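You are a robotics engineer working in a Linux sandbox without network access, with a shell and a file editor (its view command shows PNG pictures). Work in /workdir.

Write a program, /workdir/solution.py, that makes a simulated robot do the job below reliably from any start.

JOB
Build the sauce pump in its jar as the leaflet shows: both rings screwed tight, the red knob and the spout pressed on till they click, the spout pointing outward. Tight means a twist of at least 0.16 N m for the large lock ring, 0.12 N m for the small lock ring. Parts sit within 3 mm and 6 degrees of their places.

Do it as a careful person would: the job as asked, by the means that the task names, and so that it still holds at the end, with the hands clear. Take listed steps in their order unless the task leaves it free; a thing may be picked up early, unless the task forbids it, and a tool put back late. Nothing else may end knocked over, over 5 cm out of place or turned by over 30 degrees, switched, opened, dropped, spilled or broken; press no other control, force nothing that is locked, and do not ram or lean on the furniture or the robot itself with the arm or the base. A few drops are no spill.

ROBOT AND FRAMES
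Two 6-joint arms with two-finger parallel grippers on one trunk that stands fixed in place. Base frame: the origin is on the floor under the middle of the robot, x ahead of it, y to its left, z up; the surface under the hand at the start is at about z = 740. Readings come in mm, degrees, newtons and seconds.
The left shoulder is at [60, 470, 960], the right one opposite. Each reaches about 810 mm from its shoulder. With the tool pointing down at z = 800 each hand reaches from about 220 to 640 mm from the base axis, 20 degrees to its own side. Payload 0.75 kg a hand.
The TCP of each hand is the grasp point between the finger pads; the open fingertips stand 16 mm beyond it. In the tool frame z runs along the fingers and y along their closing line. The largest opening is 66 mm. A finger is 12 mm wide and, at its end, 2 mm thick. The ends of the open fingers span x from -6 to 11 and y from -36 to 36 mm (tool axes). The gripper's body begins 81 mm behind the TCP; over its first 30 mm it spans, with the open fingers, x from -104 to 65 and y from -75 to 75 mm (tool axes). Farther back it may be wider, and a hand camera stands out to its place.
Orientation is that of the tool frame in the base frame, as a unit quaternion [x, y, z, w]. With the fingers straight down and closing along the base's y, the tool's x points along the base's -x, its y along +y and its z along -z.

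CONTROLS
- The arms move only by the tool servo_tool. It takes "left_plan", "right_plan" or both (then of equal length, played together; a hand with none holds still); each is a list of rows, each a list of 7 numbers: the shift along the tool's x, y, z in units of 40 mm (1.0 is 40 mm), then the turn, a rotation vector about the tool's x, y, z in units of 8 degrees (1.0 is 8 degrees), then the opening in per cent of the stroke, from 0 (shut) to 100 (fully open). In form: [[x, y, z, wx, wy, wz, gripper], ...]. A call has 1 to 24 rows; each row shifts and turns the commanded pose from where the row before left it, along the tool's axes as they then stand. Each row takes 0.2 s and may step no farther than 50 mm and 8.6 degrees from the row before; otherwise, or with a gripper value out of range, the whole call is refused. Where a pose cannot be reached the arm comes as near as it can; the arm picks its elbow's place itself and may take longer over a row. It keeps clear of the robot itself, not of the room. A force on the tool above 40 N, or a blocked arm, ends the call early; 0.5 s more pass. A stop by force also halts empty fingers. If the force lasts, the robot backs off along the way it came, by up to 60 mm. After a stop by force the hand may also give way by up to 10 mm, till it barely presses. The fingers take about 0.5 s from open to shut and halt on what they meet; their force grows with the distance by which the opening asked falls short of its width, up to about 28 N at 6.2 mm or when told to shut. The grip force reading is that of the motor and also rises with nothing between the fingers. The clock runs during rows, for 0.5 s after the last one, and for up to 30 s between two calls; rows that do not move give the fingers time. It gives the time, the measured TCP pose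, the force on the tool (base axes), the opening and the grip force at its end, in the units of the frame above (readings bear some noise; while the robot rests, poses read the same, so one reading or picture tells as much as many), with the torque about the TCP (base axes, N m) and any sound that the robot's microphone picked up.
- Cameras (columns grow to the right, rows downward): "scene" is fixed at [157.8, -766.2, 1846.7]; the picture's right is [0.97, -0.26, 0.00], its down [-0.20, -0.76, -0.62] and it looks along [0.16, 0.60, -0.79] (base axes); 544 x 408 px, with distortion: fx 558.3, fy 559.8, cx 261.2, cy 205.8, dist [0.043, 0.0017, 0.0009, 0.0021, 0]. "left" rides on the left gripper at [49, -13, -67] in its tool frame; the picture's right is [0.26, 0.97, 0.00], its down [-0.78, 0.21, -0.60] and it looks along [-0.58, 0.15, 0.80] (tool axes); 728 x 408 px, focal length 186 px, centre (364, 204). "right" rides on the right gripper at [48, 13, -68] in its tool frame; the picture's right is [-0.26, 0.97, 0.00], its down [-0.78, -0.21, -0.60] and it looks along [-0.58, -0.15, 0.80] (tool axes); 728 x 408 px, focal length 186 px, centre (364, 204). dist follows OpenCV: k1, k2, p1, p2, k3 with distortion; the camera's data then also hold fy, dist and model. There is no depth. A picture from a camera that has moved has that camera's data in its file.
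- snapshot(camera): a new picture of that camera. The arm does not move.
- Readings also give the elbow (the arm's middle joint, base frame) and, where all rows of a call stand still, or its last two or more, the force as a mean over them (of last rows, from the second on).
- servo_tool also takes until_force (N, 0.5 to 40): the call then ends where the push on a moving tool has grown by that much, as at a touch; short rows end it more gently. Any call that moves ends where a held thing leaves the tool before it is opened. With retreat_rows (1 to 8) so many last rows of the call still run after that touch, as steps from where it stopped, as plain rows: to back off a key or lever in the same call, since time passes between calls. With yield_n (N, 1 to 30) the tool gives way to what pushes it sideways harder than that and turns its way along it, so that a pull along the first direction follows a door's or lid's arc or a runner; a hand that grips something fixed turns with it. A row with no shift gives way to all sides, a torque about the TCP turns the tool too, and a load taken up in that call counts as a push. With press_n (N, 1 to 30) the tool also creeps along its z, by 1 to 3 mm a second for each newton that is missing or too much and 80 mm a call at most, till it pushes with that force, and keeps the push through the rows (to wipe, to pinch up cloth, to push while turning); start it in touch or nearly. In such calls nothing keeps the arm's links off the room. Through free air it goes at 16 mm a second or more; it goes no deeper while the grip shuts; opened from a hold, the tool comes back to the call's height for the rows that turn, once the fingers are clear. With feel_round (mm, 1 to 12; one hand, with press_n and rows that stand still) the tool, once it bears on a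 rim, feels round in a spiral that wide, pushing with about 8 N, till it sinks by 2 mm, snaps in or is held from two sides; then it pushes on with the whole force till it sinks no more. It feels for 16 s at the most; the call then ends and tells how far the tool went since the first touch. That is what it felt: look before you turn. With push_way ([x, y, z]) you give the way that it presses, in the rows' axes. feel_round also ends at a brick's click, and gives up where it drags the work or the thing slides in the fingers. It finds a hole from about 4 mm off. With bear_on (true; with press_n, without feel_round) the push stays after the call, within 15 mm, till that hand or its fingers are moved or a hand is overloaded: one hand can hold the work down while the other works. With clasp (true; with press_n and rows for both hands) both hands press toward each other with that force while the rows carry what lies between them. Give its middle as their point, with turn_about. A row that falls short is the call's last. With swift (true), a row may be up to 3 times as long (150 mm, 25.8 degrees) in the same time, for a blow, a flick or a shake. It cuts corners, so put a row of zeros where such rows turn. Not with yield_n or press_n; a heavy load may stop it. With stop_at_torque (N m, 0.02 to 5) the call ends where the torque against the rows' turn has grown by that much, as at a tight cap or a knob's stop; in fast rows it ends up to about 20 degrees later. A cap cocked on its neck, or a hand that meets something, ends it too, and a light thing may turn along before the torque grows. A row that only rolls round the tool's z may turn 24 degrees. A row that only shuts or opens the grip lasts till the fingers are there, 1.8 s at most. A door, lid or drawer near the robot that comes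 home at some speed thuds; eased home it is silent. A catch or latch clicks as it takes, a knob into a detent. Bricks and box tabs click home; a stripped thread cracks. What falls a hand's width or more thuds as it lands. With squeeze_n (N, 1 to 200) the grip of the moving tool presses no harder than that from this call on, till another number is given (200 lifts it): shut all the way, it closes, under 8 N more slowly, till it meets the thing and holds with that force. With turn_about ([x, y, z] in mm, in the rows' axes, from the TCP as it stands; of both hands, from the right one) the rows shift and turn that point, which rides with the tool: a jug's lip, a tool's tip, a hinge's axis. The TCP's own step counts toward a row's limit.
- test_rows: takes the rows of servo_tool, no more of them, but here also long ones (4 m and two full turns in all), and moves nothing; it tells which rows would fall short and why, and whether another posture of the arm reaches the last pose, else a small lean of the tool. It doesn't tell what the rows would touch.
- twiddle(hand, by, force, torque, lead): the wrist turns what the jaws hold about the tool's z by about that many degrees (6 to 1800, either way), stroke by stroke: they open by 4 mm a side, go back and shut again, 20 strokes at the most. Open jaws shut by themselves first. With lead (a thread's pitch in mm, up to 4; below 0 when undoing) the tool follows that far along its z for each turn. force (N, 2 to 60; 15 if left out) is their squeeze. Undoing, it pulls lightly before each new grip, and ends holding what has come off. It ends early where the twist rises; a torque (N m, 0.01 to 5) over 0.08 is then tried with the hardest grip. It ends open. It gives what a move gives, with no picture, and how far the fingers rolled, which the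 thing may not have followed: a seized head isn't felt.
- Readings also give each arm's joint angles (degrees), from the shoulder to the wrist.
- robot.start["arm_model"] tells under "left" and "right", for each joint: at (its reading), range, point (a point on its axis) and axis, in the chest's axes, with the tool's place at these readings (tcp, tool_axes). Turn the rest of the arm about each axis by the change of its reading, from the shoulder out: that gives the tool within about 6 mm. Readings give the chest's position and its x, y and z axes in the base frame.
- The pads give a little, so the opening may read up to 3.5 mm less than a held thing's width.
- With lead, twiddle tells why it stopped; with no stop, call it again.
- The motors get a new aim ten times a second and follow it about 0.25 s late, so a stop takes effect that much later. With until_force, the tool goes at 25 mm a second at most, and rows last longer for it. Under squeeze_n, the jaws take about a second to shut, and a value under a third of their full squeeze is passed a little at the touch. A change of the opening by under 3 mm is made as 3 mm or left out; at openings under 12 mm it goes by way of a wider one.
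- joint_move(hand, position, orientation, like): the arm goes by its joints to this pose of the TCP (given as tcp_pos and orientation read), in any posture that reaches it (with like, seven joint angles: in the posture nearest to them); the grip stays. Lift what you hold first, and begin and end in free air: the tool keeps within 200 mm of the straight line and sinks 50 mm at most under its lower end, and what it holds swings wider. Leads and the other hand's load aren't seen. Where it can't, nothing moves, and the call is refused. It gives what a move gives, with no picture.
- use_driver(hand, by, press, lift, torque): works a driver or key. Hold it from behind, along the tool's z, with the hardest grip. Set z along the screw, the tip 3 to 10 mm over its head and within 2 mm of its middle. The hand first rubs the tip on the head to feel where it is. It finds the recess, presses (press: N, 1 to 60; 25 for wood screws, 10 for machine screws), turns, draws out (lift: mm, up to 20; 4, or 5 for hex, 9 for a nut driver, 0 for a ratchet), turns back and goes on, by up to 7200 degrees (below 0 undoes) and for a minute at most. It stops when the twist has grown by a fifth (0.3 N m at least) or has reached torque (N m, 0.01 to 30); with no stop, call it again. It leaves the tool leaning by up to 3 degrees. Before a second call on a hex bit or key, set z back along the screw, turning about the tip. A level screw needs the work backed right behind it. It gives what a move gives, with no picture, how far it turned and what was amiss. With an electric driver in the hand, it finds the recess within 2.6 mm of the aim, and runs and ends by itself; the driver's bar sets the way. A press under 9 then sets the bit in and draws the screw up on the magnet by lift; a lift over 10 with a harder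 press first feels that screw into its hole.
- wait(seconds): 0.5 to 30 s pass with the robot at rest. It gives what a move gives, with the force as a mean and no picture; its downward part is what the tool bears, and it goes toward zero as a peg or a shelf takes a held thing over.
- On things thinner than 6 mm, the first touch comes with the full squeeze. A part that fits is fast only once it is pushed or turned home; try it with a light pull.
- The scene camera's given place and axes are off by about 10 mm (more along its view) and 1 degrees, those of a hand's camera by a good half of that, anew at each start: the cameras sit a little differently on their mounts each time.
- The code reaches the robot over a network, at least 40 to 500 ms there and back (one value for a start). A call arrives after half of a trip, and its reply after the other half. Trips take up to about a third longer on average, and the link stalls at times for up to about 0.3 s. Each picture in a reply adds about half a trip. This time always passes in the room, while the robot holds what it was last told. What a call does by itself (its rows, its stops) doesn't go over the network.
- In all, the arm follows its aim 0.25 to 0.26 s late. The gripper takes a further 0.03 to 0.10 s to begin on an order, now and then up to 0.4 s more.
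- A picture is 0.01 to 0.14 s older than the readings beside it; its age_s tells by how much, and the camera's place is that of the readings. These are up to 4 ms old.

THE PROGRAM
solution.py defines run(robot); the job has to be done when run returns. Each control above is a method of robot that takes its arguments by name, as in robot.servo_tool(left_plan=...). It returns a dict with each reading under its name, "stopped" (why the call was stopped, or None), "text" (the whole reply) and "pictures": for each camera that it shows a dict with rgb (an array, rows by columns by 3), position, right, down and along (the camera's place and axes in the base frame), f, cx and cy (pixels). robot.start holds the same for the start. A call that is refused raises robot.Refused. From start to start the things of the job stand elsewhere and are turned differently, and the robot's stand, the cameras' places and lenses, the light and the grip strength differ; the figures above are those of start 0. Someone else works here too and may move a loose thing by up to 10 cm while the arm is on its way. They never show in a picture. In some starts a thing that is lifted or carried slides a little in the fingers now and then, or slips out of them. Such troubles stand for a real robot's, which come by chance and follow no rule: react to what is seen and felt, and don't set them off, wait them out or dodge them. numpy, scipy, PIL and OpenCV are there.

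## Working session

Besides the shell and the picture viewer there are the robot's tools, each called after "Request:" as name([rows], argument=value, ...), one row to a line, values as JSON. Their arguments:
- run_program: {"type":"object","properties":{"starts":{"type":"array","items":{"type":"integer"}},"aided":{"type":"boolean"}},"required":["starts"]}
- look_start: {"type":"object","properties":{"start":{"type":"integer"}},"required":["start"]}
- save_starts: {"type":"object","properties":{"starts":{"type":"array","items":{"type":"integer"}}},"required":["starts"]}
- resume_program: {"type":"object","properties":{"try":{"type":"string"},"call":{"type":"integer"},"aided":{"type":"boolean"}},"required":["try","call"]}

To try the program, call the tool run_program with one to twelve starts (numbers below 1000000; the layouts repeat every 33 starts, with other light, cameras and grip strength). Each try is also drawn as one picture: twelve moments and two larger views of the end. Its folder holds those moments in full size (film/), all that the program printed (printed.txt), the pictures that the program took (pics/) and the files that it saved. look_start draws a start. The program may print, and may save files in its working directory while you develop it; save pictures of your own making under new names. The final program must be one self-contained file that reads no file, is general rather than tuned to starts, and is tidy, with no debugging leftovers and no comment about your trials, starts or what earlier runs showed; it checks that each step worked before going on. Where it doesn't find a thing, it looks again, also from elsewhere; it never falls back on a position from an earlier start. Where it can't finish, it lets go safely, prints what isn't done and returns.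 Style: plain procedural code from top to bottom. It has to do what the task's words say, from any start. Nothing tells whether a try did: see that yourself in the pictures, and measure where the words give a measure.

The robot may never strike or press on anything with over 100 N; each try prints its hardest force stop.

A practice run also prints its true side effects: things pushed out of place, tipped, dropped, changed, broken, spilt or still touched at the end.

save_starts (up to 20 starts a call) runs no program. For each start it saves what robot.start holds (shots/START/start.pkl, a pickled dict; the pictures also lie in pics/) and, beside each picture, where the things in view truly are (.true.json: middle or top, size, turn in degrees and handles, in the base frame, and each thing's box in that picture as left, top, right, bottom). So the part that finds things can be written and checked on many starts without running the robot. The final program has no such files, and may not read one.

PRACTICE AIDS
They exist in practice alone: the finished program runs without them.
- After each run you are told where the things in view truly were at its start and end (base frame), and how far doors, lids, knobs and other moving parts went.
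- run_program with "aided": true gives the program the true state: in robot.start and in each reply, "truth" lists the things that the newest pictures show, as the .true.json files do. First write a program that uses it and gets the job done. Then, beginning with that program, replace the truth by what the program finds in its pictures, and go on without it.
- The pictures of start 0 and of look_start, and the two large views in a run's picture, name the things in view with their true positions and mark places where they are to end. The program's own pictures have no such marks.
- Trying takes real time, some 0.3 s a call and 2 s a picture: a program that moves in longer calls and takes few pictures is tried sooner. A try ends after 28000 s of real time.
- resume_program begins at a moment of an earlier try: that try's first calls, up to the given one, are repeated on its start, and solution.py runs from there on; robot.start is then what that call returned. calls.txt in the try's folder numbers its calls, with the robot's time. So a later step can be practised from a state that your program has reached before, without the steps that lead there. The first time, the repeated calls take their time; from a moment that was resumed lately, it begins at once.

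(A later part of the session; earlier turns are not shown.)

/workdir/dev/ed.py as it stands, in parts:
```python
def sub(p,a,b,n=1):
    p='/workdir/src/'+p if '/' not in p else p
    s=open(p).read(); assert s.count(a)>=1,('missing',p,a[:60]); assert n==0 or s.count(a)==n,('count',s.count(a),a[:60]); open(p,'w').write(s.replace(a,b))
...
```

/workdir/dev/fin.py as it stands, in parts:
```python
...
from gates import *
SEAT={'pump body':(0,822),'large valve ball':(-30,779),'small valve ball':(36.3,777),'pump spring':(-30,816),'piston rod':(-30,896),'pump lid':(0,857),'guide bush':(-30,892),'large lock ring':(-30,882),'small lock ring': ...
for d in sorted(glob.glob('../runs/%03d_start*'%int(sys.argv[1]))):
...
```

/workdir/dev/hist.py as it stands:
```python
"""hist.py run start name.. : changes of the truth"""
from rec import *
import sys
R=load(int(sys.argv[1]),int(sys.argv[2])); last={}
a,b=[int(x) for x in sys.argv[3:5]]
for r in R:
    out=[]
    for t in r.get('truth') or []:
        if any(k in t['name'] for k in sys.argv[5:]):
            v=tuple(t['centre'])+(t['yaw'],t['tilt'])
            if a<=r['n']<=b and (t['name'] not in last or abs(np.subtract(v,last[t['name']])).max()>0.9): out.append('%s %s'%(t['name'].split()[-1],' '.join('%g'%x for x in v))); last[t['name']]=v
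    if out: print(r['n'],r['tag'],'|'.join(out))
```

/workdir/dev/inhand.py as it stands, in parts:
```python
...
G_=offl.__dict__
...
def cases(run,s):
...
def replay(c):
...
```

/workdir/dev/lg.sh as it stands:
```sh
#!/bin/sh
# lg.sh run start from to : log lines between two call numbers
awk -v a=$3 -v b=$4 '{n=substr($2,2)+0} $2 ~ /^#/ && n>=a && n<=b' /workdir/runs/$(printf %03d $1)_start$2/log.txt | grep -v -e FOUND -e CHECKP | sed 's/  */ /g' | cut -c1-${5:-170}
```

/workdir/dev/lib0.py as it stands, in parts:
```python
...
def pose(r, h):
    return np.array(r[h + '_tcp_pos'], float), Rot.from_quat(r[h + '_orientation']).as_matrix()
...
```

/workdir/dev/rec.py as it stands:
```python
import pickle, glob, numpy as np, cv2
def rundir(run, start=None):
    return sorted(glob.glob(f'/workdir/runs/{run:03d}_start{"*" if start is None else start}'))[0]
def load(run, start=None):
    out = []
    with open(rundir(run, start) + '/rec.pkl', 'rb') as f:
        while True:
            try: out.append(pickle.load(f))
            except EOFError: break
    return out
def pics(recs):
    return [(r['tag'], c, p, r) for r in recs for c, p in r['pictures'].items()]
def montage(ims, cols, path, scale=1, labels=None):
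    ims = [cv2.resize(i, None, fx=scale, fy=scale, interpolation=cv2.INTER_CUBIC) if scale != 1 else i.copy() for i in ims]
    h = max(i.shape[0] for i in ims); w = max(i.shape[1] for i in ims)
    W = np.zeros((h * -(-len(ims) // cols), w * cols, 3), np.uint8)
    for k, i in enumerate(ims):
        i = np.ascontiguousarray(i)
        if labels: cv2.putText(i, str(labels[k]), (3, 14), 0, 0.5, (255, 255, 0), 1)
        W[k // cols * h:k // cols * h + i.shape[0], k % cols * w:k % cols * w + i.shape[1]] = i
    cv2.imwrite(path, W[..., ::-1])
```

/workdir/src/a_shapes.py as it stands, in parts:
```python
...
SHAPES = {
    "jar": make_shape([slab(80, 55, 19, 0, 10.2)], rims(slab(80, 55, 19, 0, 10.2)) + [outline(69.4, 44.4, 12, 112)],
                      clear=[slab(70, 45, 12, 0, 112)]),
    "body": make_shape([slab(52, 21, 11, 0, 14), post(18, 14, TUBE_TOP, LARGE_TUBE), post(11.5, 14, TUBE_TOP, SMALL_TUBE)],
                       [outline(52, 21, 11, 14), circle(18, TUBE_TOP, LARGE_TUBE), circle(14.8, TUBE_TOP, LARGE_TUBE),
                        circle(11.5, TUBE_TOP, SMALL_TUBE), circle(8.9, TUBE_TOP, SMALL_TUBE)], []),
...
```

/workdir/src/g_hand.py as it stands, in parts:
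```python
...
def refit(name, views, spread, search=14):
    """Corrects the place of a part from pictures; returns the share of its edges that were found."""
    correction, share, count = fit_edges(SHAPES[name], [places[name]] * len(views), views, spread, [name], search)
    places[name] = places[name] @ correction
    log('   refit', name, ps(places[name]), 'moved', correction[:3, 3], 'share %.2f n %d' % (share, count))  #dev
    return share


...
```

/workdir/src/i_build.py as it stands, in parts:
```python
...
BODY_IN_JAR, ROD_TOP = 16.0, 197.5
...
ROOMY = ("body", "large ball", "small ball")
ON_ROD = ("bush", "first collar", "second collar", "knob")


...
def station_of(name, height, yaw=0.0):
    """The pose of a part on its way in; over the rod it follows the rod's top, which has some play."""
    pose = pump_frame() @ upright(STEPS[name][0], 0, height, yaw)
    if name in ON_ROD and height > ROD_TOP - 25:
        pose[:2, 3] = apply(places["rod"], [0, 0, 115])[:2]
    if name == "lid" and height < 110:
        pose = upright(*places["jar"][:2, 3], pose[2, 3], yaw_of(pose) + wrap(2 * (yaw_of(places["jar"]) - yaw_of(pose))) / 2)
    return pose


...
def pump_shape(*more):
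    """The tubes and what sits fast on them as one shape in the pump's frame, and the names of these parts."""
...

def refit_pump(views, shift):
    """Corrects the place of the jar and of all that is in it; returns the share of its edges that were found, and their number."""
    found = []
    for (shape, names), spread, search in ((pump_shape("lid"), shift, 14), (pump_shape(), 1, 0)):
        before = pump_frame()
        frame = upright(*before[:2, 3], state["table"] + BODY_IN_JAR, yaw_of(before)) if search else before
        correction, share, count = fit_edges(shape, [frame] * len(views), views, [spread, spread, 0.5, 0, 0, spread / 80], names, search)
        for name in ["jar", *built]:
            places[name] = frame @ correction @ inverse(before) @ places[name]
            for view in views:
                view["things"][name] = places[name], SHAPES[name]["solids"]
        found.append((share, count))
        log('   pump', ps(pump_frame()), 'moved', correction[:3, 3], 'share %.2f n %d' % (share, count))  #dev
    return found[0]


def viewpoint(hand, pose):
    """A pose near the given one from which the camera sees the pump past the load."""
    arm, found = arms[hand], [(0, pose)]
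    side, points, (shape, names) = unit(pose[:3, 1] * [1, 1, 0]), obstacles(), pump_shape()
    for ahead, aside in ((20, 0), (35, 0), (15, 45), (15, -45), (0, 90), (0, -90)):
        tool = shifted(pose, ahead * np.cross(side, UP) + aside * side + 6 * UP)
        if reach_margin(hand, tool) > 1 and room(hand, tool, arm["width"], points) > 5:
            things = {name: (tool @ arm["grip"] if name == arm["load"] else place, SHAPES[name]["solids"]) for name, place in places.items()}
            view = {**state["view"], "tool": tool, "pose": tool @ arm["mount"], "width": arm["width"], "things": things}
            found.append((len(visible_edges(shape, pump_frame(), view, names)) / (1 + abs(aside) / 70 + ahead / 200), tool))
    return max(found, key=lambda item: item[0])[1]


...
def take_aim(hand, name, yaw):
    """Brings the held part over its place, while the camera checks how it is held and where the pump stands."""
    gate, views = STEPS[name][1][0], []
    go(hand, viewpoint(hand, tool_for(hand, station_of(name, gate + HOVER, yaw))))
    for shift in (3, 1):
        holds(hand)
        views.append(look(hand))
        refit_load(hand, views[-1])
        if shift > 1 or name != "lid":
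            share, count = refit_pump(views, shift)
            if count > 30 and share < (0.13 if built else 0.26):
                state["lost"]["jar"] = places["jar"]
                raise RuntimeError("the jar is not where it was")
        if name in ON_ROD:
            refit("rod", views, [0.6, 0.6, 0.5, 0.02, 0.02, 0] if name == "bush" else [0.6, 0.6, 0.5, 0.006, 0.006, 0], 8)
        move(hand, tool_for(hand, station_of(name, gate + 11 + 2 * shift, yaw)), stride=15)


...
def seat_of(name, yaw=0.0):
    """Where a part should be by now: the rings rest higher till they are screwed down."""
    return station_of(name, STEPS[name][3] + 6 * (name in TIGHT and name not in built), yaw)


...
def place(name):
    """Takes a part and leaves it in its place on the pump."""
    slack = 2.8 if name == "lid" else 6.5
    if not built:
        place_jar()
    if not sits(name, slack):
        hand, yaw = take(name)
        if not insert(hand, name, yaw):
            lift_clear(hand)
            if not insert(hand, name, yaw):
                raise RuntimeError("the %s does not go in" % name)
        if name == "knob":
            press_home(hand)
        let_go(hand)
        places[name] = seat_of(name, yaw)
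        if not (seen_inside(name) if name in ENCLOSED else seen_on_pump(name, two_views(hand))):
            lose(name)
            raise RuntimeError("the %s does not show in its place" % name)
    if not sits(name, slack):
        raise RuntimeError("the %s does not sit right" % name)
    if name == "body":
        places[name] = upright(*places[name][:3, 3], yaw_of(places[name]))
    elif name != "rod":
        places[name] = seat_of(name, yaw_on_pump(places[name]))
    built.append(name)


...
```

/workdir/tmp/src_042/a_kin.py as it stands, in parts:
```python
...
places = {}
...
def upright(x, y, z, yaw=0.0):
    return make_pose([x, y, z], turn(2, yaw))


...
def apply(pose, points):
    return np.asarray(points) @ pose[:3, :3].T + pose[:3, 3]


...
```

```bash
cd /workdir; for s in 102 112 114 115 119 121 122; do rm -rf runs/044_start$s; done; df -h . | tail -1; du -sh runs; cd dev; python3 gates.py 44; cd ..; grep -h "GATE" runs/04[34]_start*/log.txt | grep -v "ball\|body" | awk '{$1="";$2="";print}' | sed 's/\[ */[/; s/GATE//' | sort -s -k1,2 | awk '{k=$1" "$2; if(k!=p) printf "\n%s:", k; p=k; match($0,/\[[^]]*\]/); printf " %s", substr($0,RSTART,RLENGTH)}' | cut -c1-900
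```

```text
/dev/vda        252G   15G   67G  18% /
12G	runs
108 table 740.3; 109 table 740.8; 113 table 740.6; 116 table 740.8; 118 table 740.5; 
large ball    part [ 0.3 -0.7  2.4] [1.3 0.8 2.4] pump [-0.  -0.3  0.2] [0.7 0.9 0.8] rel [ 0.3 -0.4  2.2] [0.9 0.9 2.6]
small ball    part [ 1.3 -0.2  2.4] [0.5 0.5 3.4] pump [ 0.8 -0.  -0.2] [1.2 0.7 0.3] rel [ 0.5 -0.2  2.6] [0.8 0.5 3.2]
spring        part [ 1.   0.3 -1.7] [1.2 0.5 0.4] pump [ 0.2  0.3 -0.5] [0.8 0.2 0.4] rel [ 0.7  0.  -1.3] [0.6 0.4 0.5]
rod           part [ 1.2  0.4 -1.7] [1.  0.6 1.2] pump [ 0.4  0.3 -0.2] [0.4 0.2 0.2] rel [ 0.8  0.1 -1.5] [0.9 0.6 1.1]
lid           part [ 0.7  0.  -0.5] [0.7 1.  0.6] pump [-0.7  0.3 -0.1] [1.1 0.5 0.1] rel [ 1.4 -0.3 -0.4] [0.7 0.6 0.5]
bush          part [ 0.   0.3 -0.8] [1.2 1.3 0.8] pump [ 0.1  0.1 -0.1] [1.2 0.9 0.2] rel [-0.1  0.2 -0.7] [0.9 0.8 0.7]
large ring    part [-0.9 -0.2  1.4] [2.  0.8 1.4] pump [-0.2  0.2  0.2] [1.  1.4 0.3] rel [-0.6 -0.4  1.2] [1.  0.8 1.1]
small ring    part [ 0.3 -0.2  0.3] [1.5 0.7 1.1] pump [ 0.1 -0.2  0.4] [1.1 0.7 0.8] rel [ 0.2  0.1 -0.1] [0.5 0.7 0.5]
first collar  part [-0.   0.3  2. ] [1.  1.2 1.5] pump [0.1 0.  0.5] [0.8 0.8 0.2] rel [-0.1  0.3  1.4] [1.2 0.6 1.7]
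second collar part [0.2 0.1 1.1] [1.4 0.3 1.3] pump [ 0.3 -0.1  0.2] [1.6 0.5 0.4] rel [-0.1  0.3  0.9] [0.3 0.5 1. ]
knob          part [ 0.  -0.5  1.7] [1.5 0.9 1.2] pump [-0.1 -0.2  0.3] [0.9 0.8 0.3] rel [ 0.1 -0.2  1.4] [0.8 0.3 1. ]

bush 132.0: [0.09 -0.17 0.42] [-0.05 0.59 -2.14] [0.45 0.21 0.41] [-1.36 -1.63 0.34] [-0.29 0.6 -0.12] [0.1 -1.05 0.32] [-0.53 -0.76 0.74] [-1.57 -0.96 -0.3 ] [0.2 0.28 1.82] [0.3 -1.84 0.39] [0.35 -0.2 1.62]
bush 197.5: [-0.52 0.33 0.33] [-0.74 -0.51 -2.46] [0.05 0.43 0.32] [-1.08 -1.46 0.84] [-0.23 1.2 0.14] [0.63 -0.91 0.72] [-0.03 -1.35 1.13] [-1.36 -1.32 -0.55] [-0.48 0.66 1.21] [0.65 -1.07 0.44] [1.27 1.18 1.1 ] [-0.09 0.6 1.03]
first collar: [-0.4 -0.66 1.2 ] [-0.82 0.9 0.88] [-3.86 0.06 3.19] [0.13 -0.03 -0.47] [-0.56 0.47 0.02] [-0.52 0.08 0.33] [-0.5 -0.27 -0.38] [-0.82 0.75 0.56] [0.01 -1.23 -3.84] [0.14 -1.63 -3.88] [0.74 -0.42 -0.51] [-1.65 -0.32 -0.58] [1.87 -0.22 -2.87] [1.07 -0.59 -2.1 ] [1.82 -1.56 -2.55]
knob 197.5: [-1.51 -0.66 1.15] [-1.84 -0.7 2.34] [-0.91 -0.25 -0.36] [-0.91 -0.37 -0.51] [-0.75 -0.19 -0.33] [-0.57 -0.02 0.35] [0.12 0.77 -1.76] [-0.92 0.44 -2.4 ] [1.1 0.36 -1.59]
large ring: [0.21 -0.88 1.57] [0.69 0.27 1.43] [1.37 -0.79 -2.64] [0.95 -0.82 -1.85] [-2.28 0.25 3.27] [-1.62 0.93 2.82] [0.47 -1.2 -1.17] [-0.23 -0.7 -0.84] [1.12 0.56 -0.42] [0.55 -0.17 0.19] [1.14 0.27 0.89] [0.91 0.27 0.7 ] [-1.18 1.24 0.83] [-0.41 0.67 1.25] [0.87 1.62 -1.29] [0.5 0.92 -0.27] [1.1 -0.75 -2.13] [0.51 -0.89 -1.01] [0.55 0.06 -1.44] [0.61 -0.17 -0.82] [1.45 -0.61 -2.2 ] [1.73 -0.59 -1.98]
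lid 127.0: [0.63 -0. 0.65] [0.12 0.09 1.01] [0.48 -0.17 1.05] [-0.7 0.73 -0.27] [0.02 -0.85 0.34] [-0.12 -0.21 0.17] [-1.8 0.07 -0.23] [-0.95 0.41 0.16] [-2.23 0.7 0.43] [0.47 0.87 0.7 ] [-0.97 0.01 1.81]
lid 197.5: [0.13 0.88 0.21] [1.01 -0.27 1.21] [1.77 -0.47 0.67] [-0.99 1.17 -0.86] [-0.02 -0.86 0.56] [-0.52 -0.35 -0.15] [-1.19 -0.49 -0.41] [-1.97 0.1 0.03] [-2.31 1.19 0.84] [-0.36 0.57 0.6 ] [-1.26 -0.06 1. ]
lid 97: [0.43 1.03 -0.22] [-0.98 0.07 0.69] [-0.42 -0.17 0.7 ] [-1.19 1. -1.05] [-0.3 -1.72 0.11] [0.87 0.34 -0.52] [-0.94 0.43 -0.34] [-1.93 0.42 0.09] [-2.17 -1.07 1.01] [-0.11 -0.29 0.63] [-0.11 -0.61 1.12]
rod 132.0: [-0.37 -0.09 1.7 ] [-0.73 0.33 2.09] [-0.74 -0.05 2.1 ] [1.11 0.28 -0.42] [-0.5 0.26 0.75] [-0.89 0.22 0.44] [-0.8 -1.36 -0.37] [-1.84 -0.34 1.37] [0.65 0.62 1.88] [-0.45 0.02 1.78] [-1.93 -0.15 2.9 ]
second collar: [0.81 1.23 -0.65] [-0.23 -0.16 -2.85] [-2.61 1.09 1.9 ] [1.27 -1.11 -0.13] [0.47 0.06 0.06] [0.4 0.38 0.23] [0.55 -0.49 0.65] [-0.04 0.08 -0.33] [0.08 0.18 -0.85] [0.3 -0.34 -1.56] [-0.5 -1.41 -2.31]
small ring: [0.18 0.51 1.42] [0.3 -0.3 1. ] [-0.72 -0.07 1.75] [-0.19 0.47 1.38] [2.63 -0.32 1. ] [-0.39 0.17 1.86] [-1.08 -0.14 0.75] [0.94 -0.15 0.45] [-0.43 0.4 -0.76] [0.3 -1.07 0.17] [-0.01 -0.21 -0.1 ]
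spout 132.0: [0.62 -0.01 1.84] [-1.4 0.27 -1.61] [-0.64 -0.38 1.34] [-0.02 -0.03 -0.47] [0.4 -0.05 -0.79] [-0.43 0.36 -0.03] [0.21 -0.99 -0.08] [-0.46 0.54 -1.05] [0.51 0.31 -1.63] [-1.05 -0.04 0.81]
spring 132.0: [-0.45 -0.61 1.1 ] [-0.99 1.04 2.12] [-2.44 -1.24 1.99] [-0.64 -0.56 1.15] [0.52 -0.88 3.16] [0.57 -2.27 2.35] [-1.23 -0.79 1.66] [-1.87 -0.56 0.6 ] [-0.26 0.47 1.3 ] [-0.05 0.07 0.86] [-0.8 -0.68 1.97]
```

```bash
cd /workdir; dev/lg.sh 44 113 145 200 150 | head -30; cd dev; python3 hist.py 44 113 100 200 "pump jar" | head -20; cat inhand.py
```

```text
 323.8 #145 pump [302.11 14.44 756.59] yaw 91.0 tilt 0.0 moved [ 2.13 9.75 -0.03] share 0.06 n 560
 323.8 #145 pump [301.76 14.58 756.6 ] yaw 90.5 tilt 0.0 moved [0.15 0.35 0.01] share 0.07 n 562
 323.8 #145 SEARCH jar [301.76 14.58 796.6 ]
 339.2 #153 found 0.18519851482602995 [369.79 -22.42 740.92] yaw 94.8 tilt 0.0
 339.2 #153 truth jar [372.0, -23.0, 796.0] yaw -85.0 tilt 0
 339.2 #153 STATION [318. 0. 740.62] [] left
 339.2 #153 SLIDE left [-51.79 22.42 0. ] [324.48 -2.49 845.79] yaw 94.8 tilt 168.0
 344.8 #155 refit jar [368.56 -21.88 740.26] yaw 94.8 tilt 0.0 moved [ 0.64 1.19 -0.35] share 0.45 n 168
 344.8 #155 sighted jar share 0.45 colour 0.72
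 344.8 #155 truth jar [372.0, -23.0, 796.0] yaw -85.0 tilt 0
 347.4 #157 refit jar [369.16 -22.34 740.37] yaw 94.8 tilt 0.0 moved [-0.51 -0.56 0.1 ] share 0.45 n 168
 347.4 #157 sighted jar share 0.45 colour 0.67
 347.4 #157 truth jar [372.0, -23.0, 796.0] yaw -85.0 tilt 0
 353.3 #160 settled 0 [ 0.3 -0.09 0.03]
 356.9 #162 slid 0.00 [ 0.9 -0. -0.1] force [-4.59 1.99 9. ] read [ 6.1 -4.2 -10. ] 2.9
 358.9 #163 slid 0.33 [-2.32 0.28 -0.11] force [-4.45 1.99 9. ] read [ 9. -9.4 -7.5] 2.9
 360.8 #164 slid 0.67 [-2.69 0.46 -0.07] force [-4.8 2.03 9. ] read [ 9.8 -8.2 -7.8] 2.9
 362.9 #165 slid 1.00 [0.61 0.5 0.04] force [-5.21 2.1 9. ] read [ 8.3 -8.4 -7.8] 2.9
 364.4 #166 slid 1.00 [ 2.71 0.37 -0.38] force [-5.12 2.17 9. ] read [ 5. -4.2 -10.3] 2.9
 370.1 #170 refit jar [314.97 0.05 739.59] yaw 95.2 tilt 0.0 moved [ 0.26 -0.29 -0.78] share 0.44 n 160
 370.1 #170 sighted jar share 0.44 colour 0.79
 370.1 #170 truth jar [318.0, -1.0, 796.0] yaw -85.0 tilt 0
 370.1 #170 PICK body left cost 5.4 [371.36 335.37 868.88] yaw 75.0 tilt 180.0 [0. 0. 0.]
 377.0 #172 refit body [343.25 344.82 739.07] yaw 165.1 tilt 0.0 moved [-0.4 0.13 -0.8 ] share 0.45 n 157
 377.0 #172 sighted body share 0.45 colour 0.61
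 377.0 #172 truth body [345.0, 344.0, 806.0] yaw 165.0 tilt 0
 380.1 #174 refit body [343. 344.99 738.87] yaw 165.3 tilt 0.0 moved [ 0.28 -0.1 -0.2 ] share 0.45 n 163
 380.1 #174 sighted body share 0.45 colour 0.55
 380.1 #174 truth body [345.0, 344.0, 806.0] yaw 165.0 tilt 0
 385.9 #177 settled 0 [-0.45 0.05 0.55]
100 slide jar 488 -34 796 -87 0
101 slide jar 466 -26 796 -87 0
102 slide jar 438 -17 796 -87 0
103 slide jar 422 -12 796 -87 0
104 slide jar 403 -10 796 -88 0
105 slide jar 384 -5 796 -87 0
106 slide jar 365 0 796 -87 0
107 slide jar 343 5 796 -87 0
108 slide jar 319 12 796 -87 0
109 slide jar 318 12 796 -86 0
138 park body jar 365 -18 796 -85 0
139 park body jar 372 -23 796 -85 0
163 slide jar 357 -16 796 -85 0
164 slide jar 340 -9 796 -85 0
165 slide jar 320 -1 796 -85 0
166 slide jar 318 -1 796 -85 0
"""inhand.py run starts.. : replays the sight fits of each pick and put with the present code; errors in the survey's gauge"""
from gates import *
cv2.setNumThreads(1)
TAG=['']; DBG=[]
def say_truth(*a): pass
import show, offl
G_=offl.__dict__
G_.update(say_truth=say_truth, TAG=TAG)
def episodes(R):
    out=[]; cur=None
    for i,r in enumerate(R):
        if r['call'][0]!='snapshot': continue
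        h=r['call'][1]['camera']; kind,_,name=r['tag'].partition(' ')
        load=r['arms'][h]['load']
        if kind=='pick' and not load:
            if not cur or cur['name']!=name or cur['held']: cur=dict(name=name,hand=h,sight=[],held=[],put=[]); out.append(cur)
            cur['sight'].append(i)
        elif kind=='pick' and load and cur: cur['held'].append(i)
        elif kind=='put' and load and cur and cur['name']==load: cur['put'].append(i)
    return [e for e in out if len(e['put'])>=2 and e['held']]
def cases(run,s):
    p='/workdir/tmp/ih_%d_%d.pkl'%(run,s)
    if os.path.exists(p): return pickle.load(open(p,'rb'))
    R=load(run,s); ck=first_ck(run,s); G=gauge(R,ck); state['table']=ck[0]['table']; out=[]
    for e in episodes(R):
        h=e['hand']; c=dict(e,G=G,table=ck[0]['table'],tone=ck[0]['mat tone'])
        for k in ('sight','held','put'):
            c[k]=[dict(view=view_at(R,R[i]['n']),places=dict(R[i]['places']),arms={a:dict(R[i]['arms'][a]) for a in HANDS},built=R[i]['built'],T=truth_dict(R,i),n=R[i]['n']) for i in e[k]]
        i=e['held'][0]; c['grip joints']=R[i-2]['arms'][h]['joints'] if R[i-1]['call'][0]=='servo_tool' else None
        last=[r for r in R[:i-1] if 'clock' in r][-1]; c['grip joints']=joints_for(h,read_pose(last,h))
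        out.append(c)
    pickle.dump(out,open(p,'wb')); return out
import os
def enter(k):
    for h in HANDS: arms[h].update(k['arms'][h])
    places.clear(); places.update(k['places']); built[:]=k['built']
def replay(c):
    h,name=c['hand'],c['name']; state['table']=c['table']; state['mat tone']=c['tone']; G=c['G']
    k=c['held'][0]; enter(k); out=[]
    def err(k):
        y=unit(k['view']['tool'][:3,1]*[1,1,0]); F=np.array([np.cross(y,UP),y,UP]); P=k['view']['tool']@arms[h]['grip']
        m=apply(P,(31,0,33) if name=='spout' else SHAPES[name]['middle']); return F,F@(m-apply(G,tr(k['T'],name,m)['centre']))
    out.append(err(k)[1])
    G_['refit_load'](h,k['view'],True); grip=arms[h]['grip']; out.append(err(k)[1]); views=[]
    enter(c['put'][0]); arms[h]['grip']=grip
    for k,shift in zip(c['put'],(3,1)):
        arms[h]['joints']=k['view']['joints']; views.append(k['view']); G_['refit_load'](h,k['view'])
        if shift>1 or name not in('body','lid'): G_['refit_pump'](views,shift)
    F,e=err(k); out.append(e)
    if built: out.append(F@(apply(places['body'],[0,0,132])-apply(G,np.add(k['T']['pump body']['centre'],[0,0,66]))))
    else: out.append(np.zeros(3))
    out.append(out[-2]-out[-1]); return np.array(out)
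if __name__=='__main__':
    S={}
    for a in sys.argv[1:]:
        if ':' not in a: continue
        run,ss=a.split(':')
        for s in ss.split(','):
            for c in cases(int(run),int(s)): S.setdefault(c['name'].replace('first ','').replace('second ',''),[]).append(replay(c))
    print('%-11s'%'',*['%-34s'%t for t in('at grip','after lift','at pump','pump','rel')])
    f=lambda v:' '.join('%4.1f'%x for x in v)
    for k,v in S.items(): v=np.array(v); print('%-11s'%k,*['%s |%s    '%(f(np.median(v[:,j],0)),f(v[:,j].std(0))) for j in range(5)])
    A=np.vstack([v for k,v in S.items() if k!='body']); print('rms',np.sqrt((A**2).mean(0)).round(2).tolist())
    if '-v' in sys.argv:
        for k,v in S.items():
            for e in v: print('%-11s'%k,*[f(x)+'    ' for x in e])
```

```bash
cd /workdir; for d in runs/038_* runs/042_* runs/043_* runs/044_*; do [ -f $d/log.txt ] && echo "$d $(awk '/PICK body/{f=1} /GATE body|TROUBLE/{if(f)printf " | "; f=0} f&&/ pump /{k++; if(k%2)printf " %s/%s",$(NF-2),$NF}' $d/log.txt)"; done; cd dev; time python3 inhand.py 43:105,107,110,111,117,120 44:108,109,113,116,118
```

```text
runs/038_start100  0.64/82 | 
runs/038_start103  0.64/43 | 
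runs/038_start104  0.53/65 | 
runs/038_start106  0.56/97 | 
runs/038_start107  0.63/89 | 
runs/038_start99  0.71/117 | 
runs/042_start101  0.20/51 |  0.43/92 0.35/180 | 
runs/042_start103  0.60/51 0.61/63 | 
runs/042_start105  0.46/34 0.45/60 | 
runs/042_start107  0.55/90 0.47/177 | 
runs/042_start110 
runs/042_start111  0.37/44 0.30/75 |  0.56/93 0.45/182 | 
runs/042_start117  0.46/54 0.43/67 | 
runs/042_start120  0.00/0 0.00/0 | 
runs/043_start105  0.50/35 0.56/61 | 
runs/043_start107  0.60/92 0.53/175 | 
runs/043_start110  0.54/34 0.47/45 | 
runs/043_start111  0.38/45 0.27/75 | 
runs/043_start117  0.48/52 0.40/73 | 
runs/043_start120  0.00/0 0.00/0 | 
runs/044_start108  0.57/96 0.51/189 | 
runs/044_start109  0.55/143 0.52/210 | 
runs/044_start113  0.25/47 |  0.32/86 0.44/189 | 
runs/044_start116  0.51/105 0.49/152 | 
runs/044_start118  0.44/92 0.44/196 | 
            at grip                            after lift                         at pump                            pump                               rel                               
body        -0.1 -0.1 -1.3 | 1.0  0.5  1.0      0.6  0.1 -1.2 | 0.6  0.6  1.0     -0.3  0.1 -1.2 | 1.3  0.9  0.9      0.0  0.0  0.0 | 0.0  0.0  0.0     -0.3  0.1 -1.2 | 1.3  0.9  0.9    
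large ball   0.2 -0.4 -0.4 | 0.9  0.3  0.8      1.1 -0.5 -0.4 | 1.2  0.4  0.7      0.5  0.1 -0.3 | 1.4  0.9  1.5     -0.4  0.1 -0.6 | 0.9  1.1  0.8      1.2  0.0 -0.2 | 1.2  0.4  1.0    
small ball   0.1 -0.1 -0.1 | 1.0  0.8  0.7      0.4 -0.1 -0.1 | 1.1  0.8  0.8      0.0 -0.4  0.2 | 1.2  0.8  1.2     -0.2 -0.1 -0.3 | 1.3  0.6  0.5      0.0 -0.1  0.5 | 0.8  0.7  1.0    
spring       0.3  0.2 -1.0 | 1.0  0.6  0.6      0.8  0.4 -1.1 | 1.0  0.7  0.6      0.4  0.9 -1.7 | 1.5  0.9  1.0      0.3  0.2 -0.5 | 0.8  0.4  0.4      0.5  0.5 -1.4 | 0.9  0.7  0.9    
rod          0.4 -0.1 -1.0 | 0.7  0.6  0.8      0.9  0.2 -1.1 | 0.6  0.7  0.8      0.4 -0.4 -1.5 | 1.5  0.7  1.0      0.3  0.3 -0.2 | 0.9  0.5  0.2      0.7 -0.4 -1.1 | 1.0  0.6  0.8    
lid         -0.4  0.0 -0.4 | 0.5  0.5  0.6     -0.1 -0.0 -0.2 | 0.9  0.6  0.6      0.2 -0.8 -0.2 | 1.4  1.0  0.8     -0.7 -0.3  0.0 | 1.0  0.8  0.1      0.4 -0.1 -0.2 | 1.2  0.6  0.7    
bush        -0.1 -0.1 -0.9 | 1.0  0.9  0.9      0.2 -0.1 -1.0 | 0.6  0.9  0.8      0.4 -0.5 -0.6 | 1.3  1.1  0.9      0.4 -0.0 -0.1 | 1.3  0.9  0.2     -0.1 -0.2 -0.6 | 0.7  1.0  0.8    
large ring  -1.0 -0.2  0.6 | 1.0  0.5  0.8     -1.2 -0.1  0.6 | 1.0  0.4  0.9     -1.6  0.1  0.6 | 1.7  1.0  1.6     -0.4  0.0  0.0 | 1.0  1.2  0.2     -1.0  0.0  0.7 | 1.0  0.7  1.5    
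small ring   0.3 -0.3 -1.0 | 1.0  0.8  0.8      0.6 -0.3 -1.0 | 0.6  0.8  0.8      0.5 -0.4 -0.5 | 1.3  0.8  1.5     -0.3 -0.1  0.3 | 1.0  0.8  0.7      0.4  0.1 -1.0 | 0.7  0.6  0.9    
collar      -0.4  0.2  0.4 | 0.9  0.7  0.5     -0.1  0.2  0.4 | 0.9  0.7  0.4     -0.4  0.2  0.8 | 1.6  0.9  1.7     -0.4 -0.1  0.2 | 1.0  0.7  0.5     -0.3  0.1  0.5 | 1.2  0.6  1.5    
spout        0.2 -0.1  0.2 | 1.2  0.9  0.6      0.1 -0.1  0.4 | 0.9  1.0  0.6      0.9 -0.3  0.7 | 2.1  0.6  1.4      0.7 -0.2  0.5 | 1.8  0.8  0.8      0.1 -0.1  0.1 | 0.8  0.7  1.0    
knob        -0.4  0.3  0.1 | 0.9  0.6  0.8     -0.3  0.1  0.3 | 0.4  0.6  0.7     -0.7  0.1  0.5 | 1.6  1.0  1.9     -0.6  0.0  0.0 | 0.8  0.7  0.3      0.1  0.1  0.5 | 1.0  0.5  1.6    
rms [[1.05, 0.71, 0.93], [1.07, 0.74, 0.93], [1.58, 0.92, 1.65], [1.16, 0.82, 0.56], [1.11, 0.69, 1.34]]
real	1m42.874s
user	3m8.824s
sys	0m1.602s
```

```bash
cd /workdir/dev; cat > t_z.py <<'EOF'
from inhand import *
import inhand
src=open('/workdir/src/i_build.py').read()
a=src.index('def refit_pump'); b=src.index('def viewpoint')
C=[c for run,ss in ((43,(105,107,110,111,117,120)),(44,(108,109,113,116,118))) for s in ss for c in cases(run,s) if c['name'] not in('body','large ball','small ball')]
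for zs in sys.argv[1:]:
    z1,z2=zs.split(',')
    code=src[a:b].replace('[spread, spread, 0.5, 0, 0, spread / 80]','[spread, spread, %s if search else %s, 0, 0, spread / 80]'%(z1,z2))
    exec(code,G_)
    E=np.array([replay(c)[4] for c in C]); late=np.array([c['name'] in ON_ROD+('large ring','small ring','spout') for c in C])
    print(zs,'early',np.sqrt((E[~late]**2).mean(0)),abs(E[~late]).max(0),'late',np.sqrt((E[late]**2).mean(0)),abs(E[late]).max(0),flush=True)
EOF
(OMP_NUM_THREADS=1 python3 t_z.py 0.5,0.5 1,0.5 &  OMP_NUM_THREADS=1 python3 t_z.py 2,1 4,2; wait)
```

```text
2,1 early [1.02 0.83 0.88] [2.28 1.66 2.37] late [1.01 0.68 1.05] [2.97 1.96 3.89]
0.5,0.5 early [1.18 0.72 1.39] [2.47 1.59 3.19] late [1.03 0.7  1.39] [3.46 2.01 3.51]
1,0.5 early [1.12 0.74 1.08] [2.35 1.56 2.57] late [0.98 0.7  1.15] [2.91 2.   3.84]
4,2 early [0.95 0.88 1.12] [2.25 1.88 2.32] late [1.01 0.67 1.07] [2.99 1.86 3.6 ]
```

```bash
cd /workdir/dev; cat > t_rod.py <<'EOF'
from inhand import *
C=[(run,s,c) for run,ss in ((43,(105,107,110,111,117,120)),(44,(108,109,113,116,118))) for s in ss for c in cases(run,s) if c['name'] in ON_ROD]
for run,s,c in C:
    k=c['put'][1]; T=k['T']; b=T['pump body']; r=T['piston rod']
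    ax=apply(upright(*b['centre'],np.radians(b['yaw'])),[-30,0,0]); ax2=apply(upright(*b['centre'],np.radians(b['yaw'])),[30,0,0])
    off=min((np.subtract(r['centre'],a)[:2] for a in (ax,ax2)),key=np.linalg.norm)
    replay(c); views=[k['view'] for k in c['put'][:2]]; out=[]
    old=apply(places['rod'],[0,0,115])-station_of('rod',197.5)[:3,3]
    for sp,se in (([0.3,0.3,.5,.012,.012,0],8),([0.3,0.3,.5,.006,.006,0],0)):
        places['rod']=seat_of('rod')
        for v in views: v['things']['rod']=places['rod'],SHAPES['rod']['solids']
        sh=refit('rod',views,sp,se); out+=[(apply(places['rod'],[0,0,115])-station_of('rod',197.5)[:3,3])[:2],round(sh,2)]
    print(s,'%-13s'%c['name'],'truth off',off.round(1),'tilt',r['tilt'],'| prior',old[:2].round(1),*out)
EOF
python3 t_rod.py
```

```text
105 bush          truth off [ 0.6 -0.3] tilt 0 | prior [-0.  -0.6] [ 0.11 -0.26] 0.53 [ 0.09 -0.19] 0.54
105 first collar  truth off [ 0.  -1.2] tilt 0 | prior [ 0.  -0.4] [0.21 0.3 ] 0.47 [0.12 0.15] 0.47
105 second collar truth off [ 0.  -1.2] tilt 0 | prior [-0.1  0.1] [ 0.31 -0.32] 0.78 [ 0.26 -0.26] 0.78
105 knob          truth off [ 0.  -1.2] tilt 0 | prior [ 0.3 -0.2] [0.61 0.21] 0.55 [0.37 0.04] 0.49
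107 bush          truth off [0.4 0. ] tilt 0 | prior [-0.2 -0.2] [-0.19 -0.16] 0.45 [-0.13 -0.12] 0.44
107 first collar  truth off [0.4 0.1] tilt 0 | prior [-0.3 -0.3] [ 0.4  -1.14] 0.54 [ 0.22 -1.  ] 0.55
107 second collar truth off [0.4 0.1] tilt 0 | prior [ 0.4 -1.2] [0.06 0.22] 0.6 [0.06 0.16] 0.6
110 bush          truth off [0. 0.] tilt 0 | prior [-1.1 -0.3] [-1.11 -0.24] 0.74 [-0.85 -0.16] 0.7
110 first collar  truth off [-0. -1.] tilt 0 | prior [-1.2 -0.3] [-0.43  0.53] 0.48 [-0.42  0.46] 0.48
110 second collar truth off [-1. -1.] tilt 0 | prior [-0.5  0.3] [-0.28  0.74] 0.45 [-0.31  0.52] 0.43
110 knob          truth off [-1. -1.] tilt 0 | prior [-0.4  0.5] [-0.4   0.61] 0.47 [-0.38  0.5 ] 0.46
111 bush          truth off [ 1.4 -0.3] tilt 0 | prior [-0.3  0.6] [-0.05  0.56] 0.37 [-0.04  0.4 ] 0.38
111 first collar  truth off [ 0.5 -0.8] tilt 0 | prior [0.1 0.3] [-0.2   0.06] 0.49 [-0.09  0.03] 0.49
111 second collar truth off [ 0.5 -0.8] tilt 0 | prior [-0.5  0.3] [0.33 0.36] 0.52 [0.22 0.34] 0.48
111 knob          truth off [-0.5 -0.8] tilt 0 | prior [-0.1  0.6] [0.13 1.1 ] 0.31 [-0.27  0.26] 0.23
117 bush          truth off [0. 0.] tilt 0 | prior [-1.5 -0.3] [-0.85  0.32] 0.35 [-0.02 -0.04] 0.31
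117 first collar  truth off [-0.9 -0.5] tilt 0 | prior [ 0.8 -0.1] [-0.02 -0.51] 0.46 [ 0.1  -0.29] 0.45
117 second collar truth off [-0.9 -0.5] tilt 0 | prior [ 0.4 -0.2] [-0.32 -0.68] 0.43 [-0.15 -0.6 ] 0.42
117 knob          truth off [-0.5 -1.2] tilt 0 | prior [ 0.  -0.6] [-0.   -1.32] 0.46 [-0.48 -0.63] 0.29
120 bush          truth off [-0.5 -0. ] tilt 0 | prior [-0.3 -0.5] [0. 0.] 0.0 [0. 0.] 0.0
120 first collar  truth off [-0.4 -0. ] tilt 0 | prior [-0.3 -0.5] [-0.43 -0.44] 0.49 [-0.16 -0.16] 0.48
120 second collar truth off [-0.4 -0. ] tilt 0 | prior [-0.2 -0.2] [-0.04 -0.18] 0.59 [-0.04 -0.16] 0.6
120 knob          truth off [-0.4 -0. ] tilt 0 | prior [-0.3 -0.1] [0.57 0.15] 0.43 [ 0.03 -0.05] 0.41
108 bush          truth off [-0.4  0. ] tilt 0 | prior [0.3 1. ] [0.25 0.36] 0.36 [ 0.07 -0.  ] 0.33
108 first collar  truth off [-0.5  0. ] tilt 0 | prior [0.3 0.2] [ 0.24 -0.43] 0.36 [-0.  -0.3] 0.35
108 second collar truth off [-0.5  0. ] tilt 0 | prior [ 0.  -0.3] [-0.34  0.32] 0.42 [-0.27  0.29] 0.41
109 bush          truth off [-0.3 -0.6] tilt 0 | prior [ 0.  -0.4] [0. 0.] 0.0 [0. 0.] 0.0
109 first collar  truth off [-0.3  0.2] tilt 0 | prior [-0.  -0.4] [-0.16 -0.6 ] 0.47 [ 0.07 -0.34] 0.45
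109 second collar truth off [-0.3  0.2] tilt 0 | prior [-0.4 -0.8] [-0.35 -1.02] 0.6 [-0.2  -0.88] 0.56
109 knob          truth off [-0.8  0.3] tilt 0 | prior [-0.5 -1.1] [ 0.03 -0.85] 0.6 [-0.13 -0.65] 0.55
113 bush          truth off [-0.4  1.1] tilt 0 | prior [-2.1  1.6] [-0.68  0.56] 0.4 [ 0.07 -0.04] 0.39
113 first collar  truth off [0.6 0. ] tilt 0 | prior [-3.6  3. ] [-0.05 -0.62] 0.64 [ 0.   -0.44] 0.6
113 first collar  truth off [0.6 0. ] tilt 0 | prior [-4.7  2.8] [0.07 0.04] 0.41 [0.04 0.03] 0.41
113 second collar truth off [ 0.1 -0.9] tilt 0 | prior [-3.9  0.3] [ 1.15 -0.78] 0.38 [ 0.66 -0.63] 0.31
113 knob          truth off [ 0.1 -0.9] tilt 0 | prior [-1.8 -2.1] [ 1.37 -0.56] 0.52 [-0.06  0.19] 0.22
116 bush          truth off [-0.2  0.5] tilt 0 | prior [-1.   0.2] [0. 0.] 0.0 [0. 0.] 0.0
116 first collar  truth off [0.3 0.4] tilt 0 | prior [-1.   0.2] [-0.07  1.  ] 0.45 [-0.37  0.39] 0.41
116 second collar truth off [0.3 0.4] tilt 0 | prior [-0.3  0.5] [-0.94 -0.05] 0.47 [-0.73  0.09] 0.45
116 knob          truth off [-0.5  0.9] tilt 0 | prior [-0.7  0.2] [-0.48  0.26] 0.63 [-0.17  0.11] 0.56
118 bush          truth off [0.7 0.2] tilt 0 | prior [-1.7  0.9] [-1.16  0.64] 0.26 [-0.34  0.1 ] 0.21
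118 first collar  truth off [-0.4  0.1] tilt 0 | prior [-4.1  1.1] [ 0.43 -0.63] 0.3 [ 0.34 -0.4 ] 0.28
118 first collar  truth off [ 0.6 -0.9] tilt 0 | prior [-5.2  2.5] [-0.51 -0.31] 0.4 [-0.28 -0.24] 0.38
118 second collar truth off [0.6 0.1] tilt 0 | prior [-4.3 -0.2] [-0.83 -2.25] 0.36 [ 0.35 -0.43] 0.24
118 knob          truth off [ 0.6 -0.9] tilt 0 | prior [-1.1 -2. ] [ 1.05 -0.49] 0.44 [ 0.05 -0.37] 0.31
```

```bash
cd /workdir/dev; cat ed.py; python3 - <<'EOF'
from ed import *
sub('i_build.py','''    if name in ON_ROD and height > ROD_TOP - 25:
        pose[:2, 3] = apply(places["rod"], [0, 0, 115])[:2]
''','')
sub('i_build.py','"""The pose of a part on its way in; over the rod it follows the rod\'s top, which has some play."""','"""The pose of a part on its way in; at the end the lid follows the jar."""')
sub('i_build.py','''ON_ROD = ("bush", "first collar", "second collar", "knob")
''','')
sub('i_build.py','''        if name in ON_ROD:
            refit("rod", views, [0.6, 0.6, 0.5, 0.02, 0.02, 0] if name == "bush" else [0.6, 0.6, 0.5, 0.006, 0.006, 0], 8)
''','')
sub('i_build.py','''    elif name != "rod":
        places[name] = seat_of''','''    else:
        places[name] = seat_of''')
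sub('i_build.py','''for (shape, names), spread, search in ((pump_shape("lid"), shift, 14), (pump_shape(), 1, 0)):''','''for (shape, names), spread, search in ((pump_shape("lid"), shift, 14), (pump_shape(), 1, 0)):''')
sub('i_build.py','[spread, spread, 0.5, 0, 0, spread / 80]','[spread, spread, min(spread, 2), 0, 0, spread / 80]')
EOF
python3 zoom.py 44 108 "drying block" 110 629 631 633 635 -r
```

```text
def sub(p,a,b,n=1):
    p='/workdir/src/'+p if '/' not in p else p
    s=open(p).read(); assert s.count(a)>=1,('missing',p,a[:60]); assert n==0 or s.count(a)==n,('count',s.count(a),a[:60]); open(p,'w').write(s.replace(a,b))
def fn(p,name,text):
    """replace a top-level function"""
    import re
    p='/workdir/src/'+p; s=open(p).read(); m=re.search(r'^(@cache\n)?def %s\(.*?(?=\n\n\n|\Z)'%name,s,re.S|re.M); assert m,name
    rest=s[m.end():]
    open(p,'w').write(s[:m.start()]+text.strip('\n')+(rest if rest.strip() else '\n') if text.strip() else s[:m.start()]+rest.lstrip('\n'))
```

```bash
cd /workdir/dev; python3 - <<'EOF'
from ed import *
sub('i_build.py','[spread, spread, min(spread, 2), 0, 0, spread / 80]','[spread, spread, 2 if search else 1, 0, 0, spread / 80]')
EOF
```

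```text
(no output)
```

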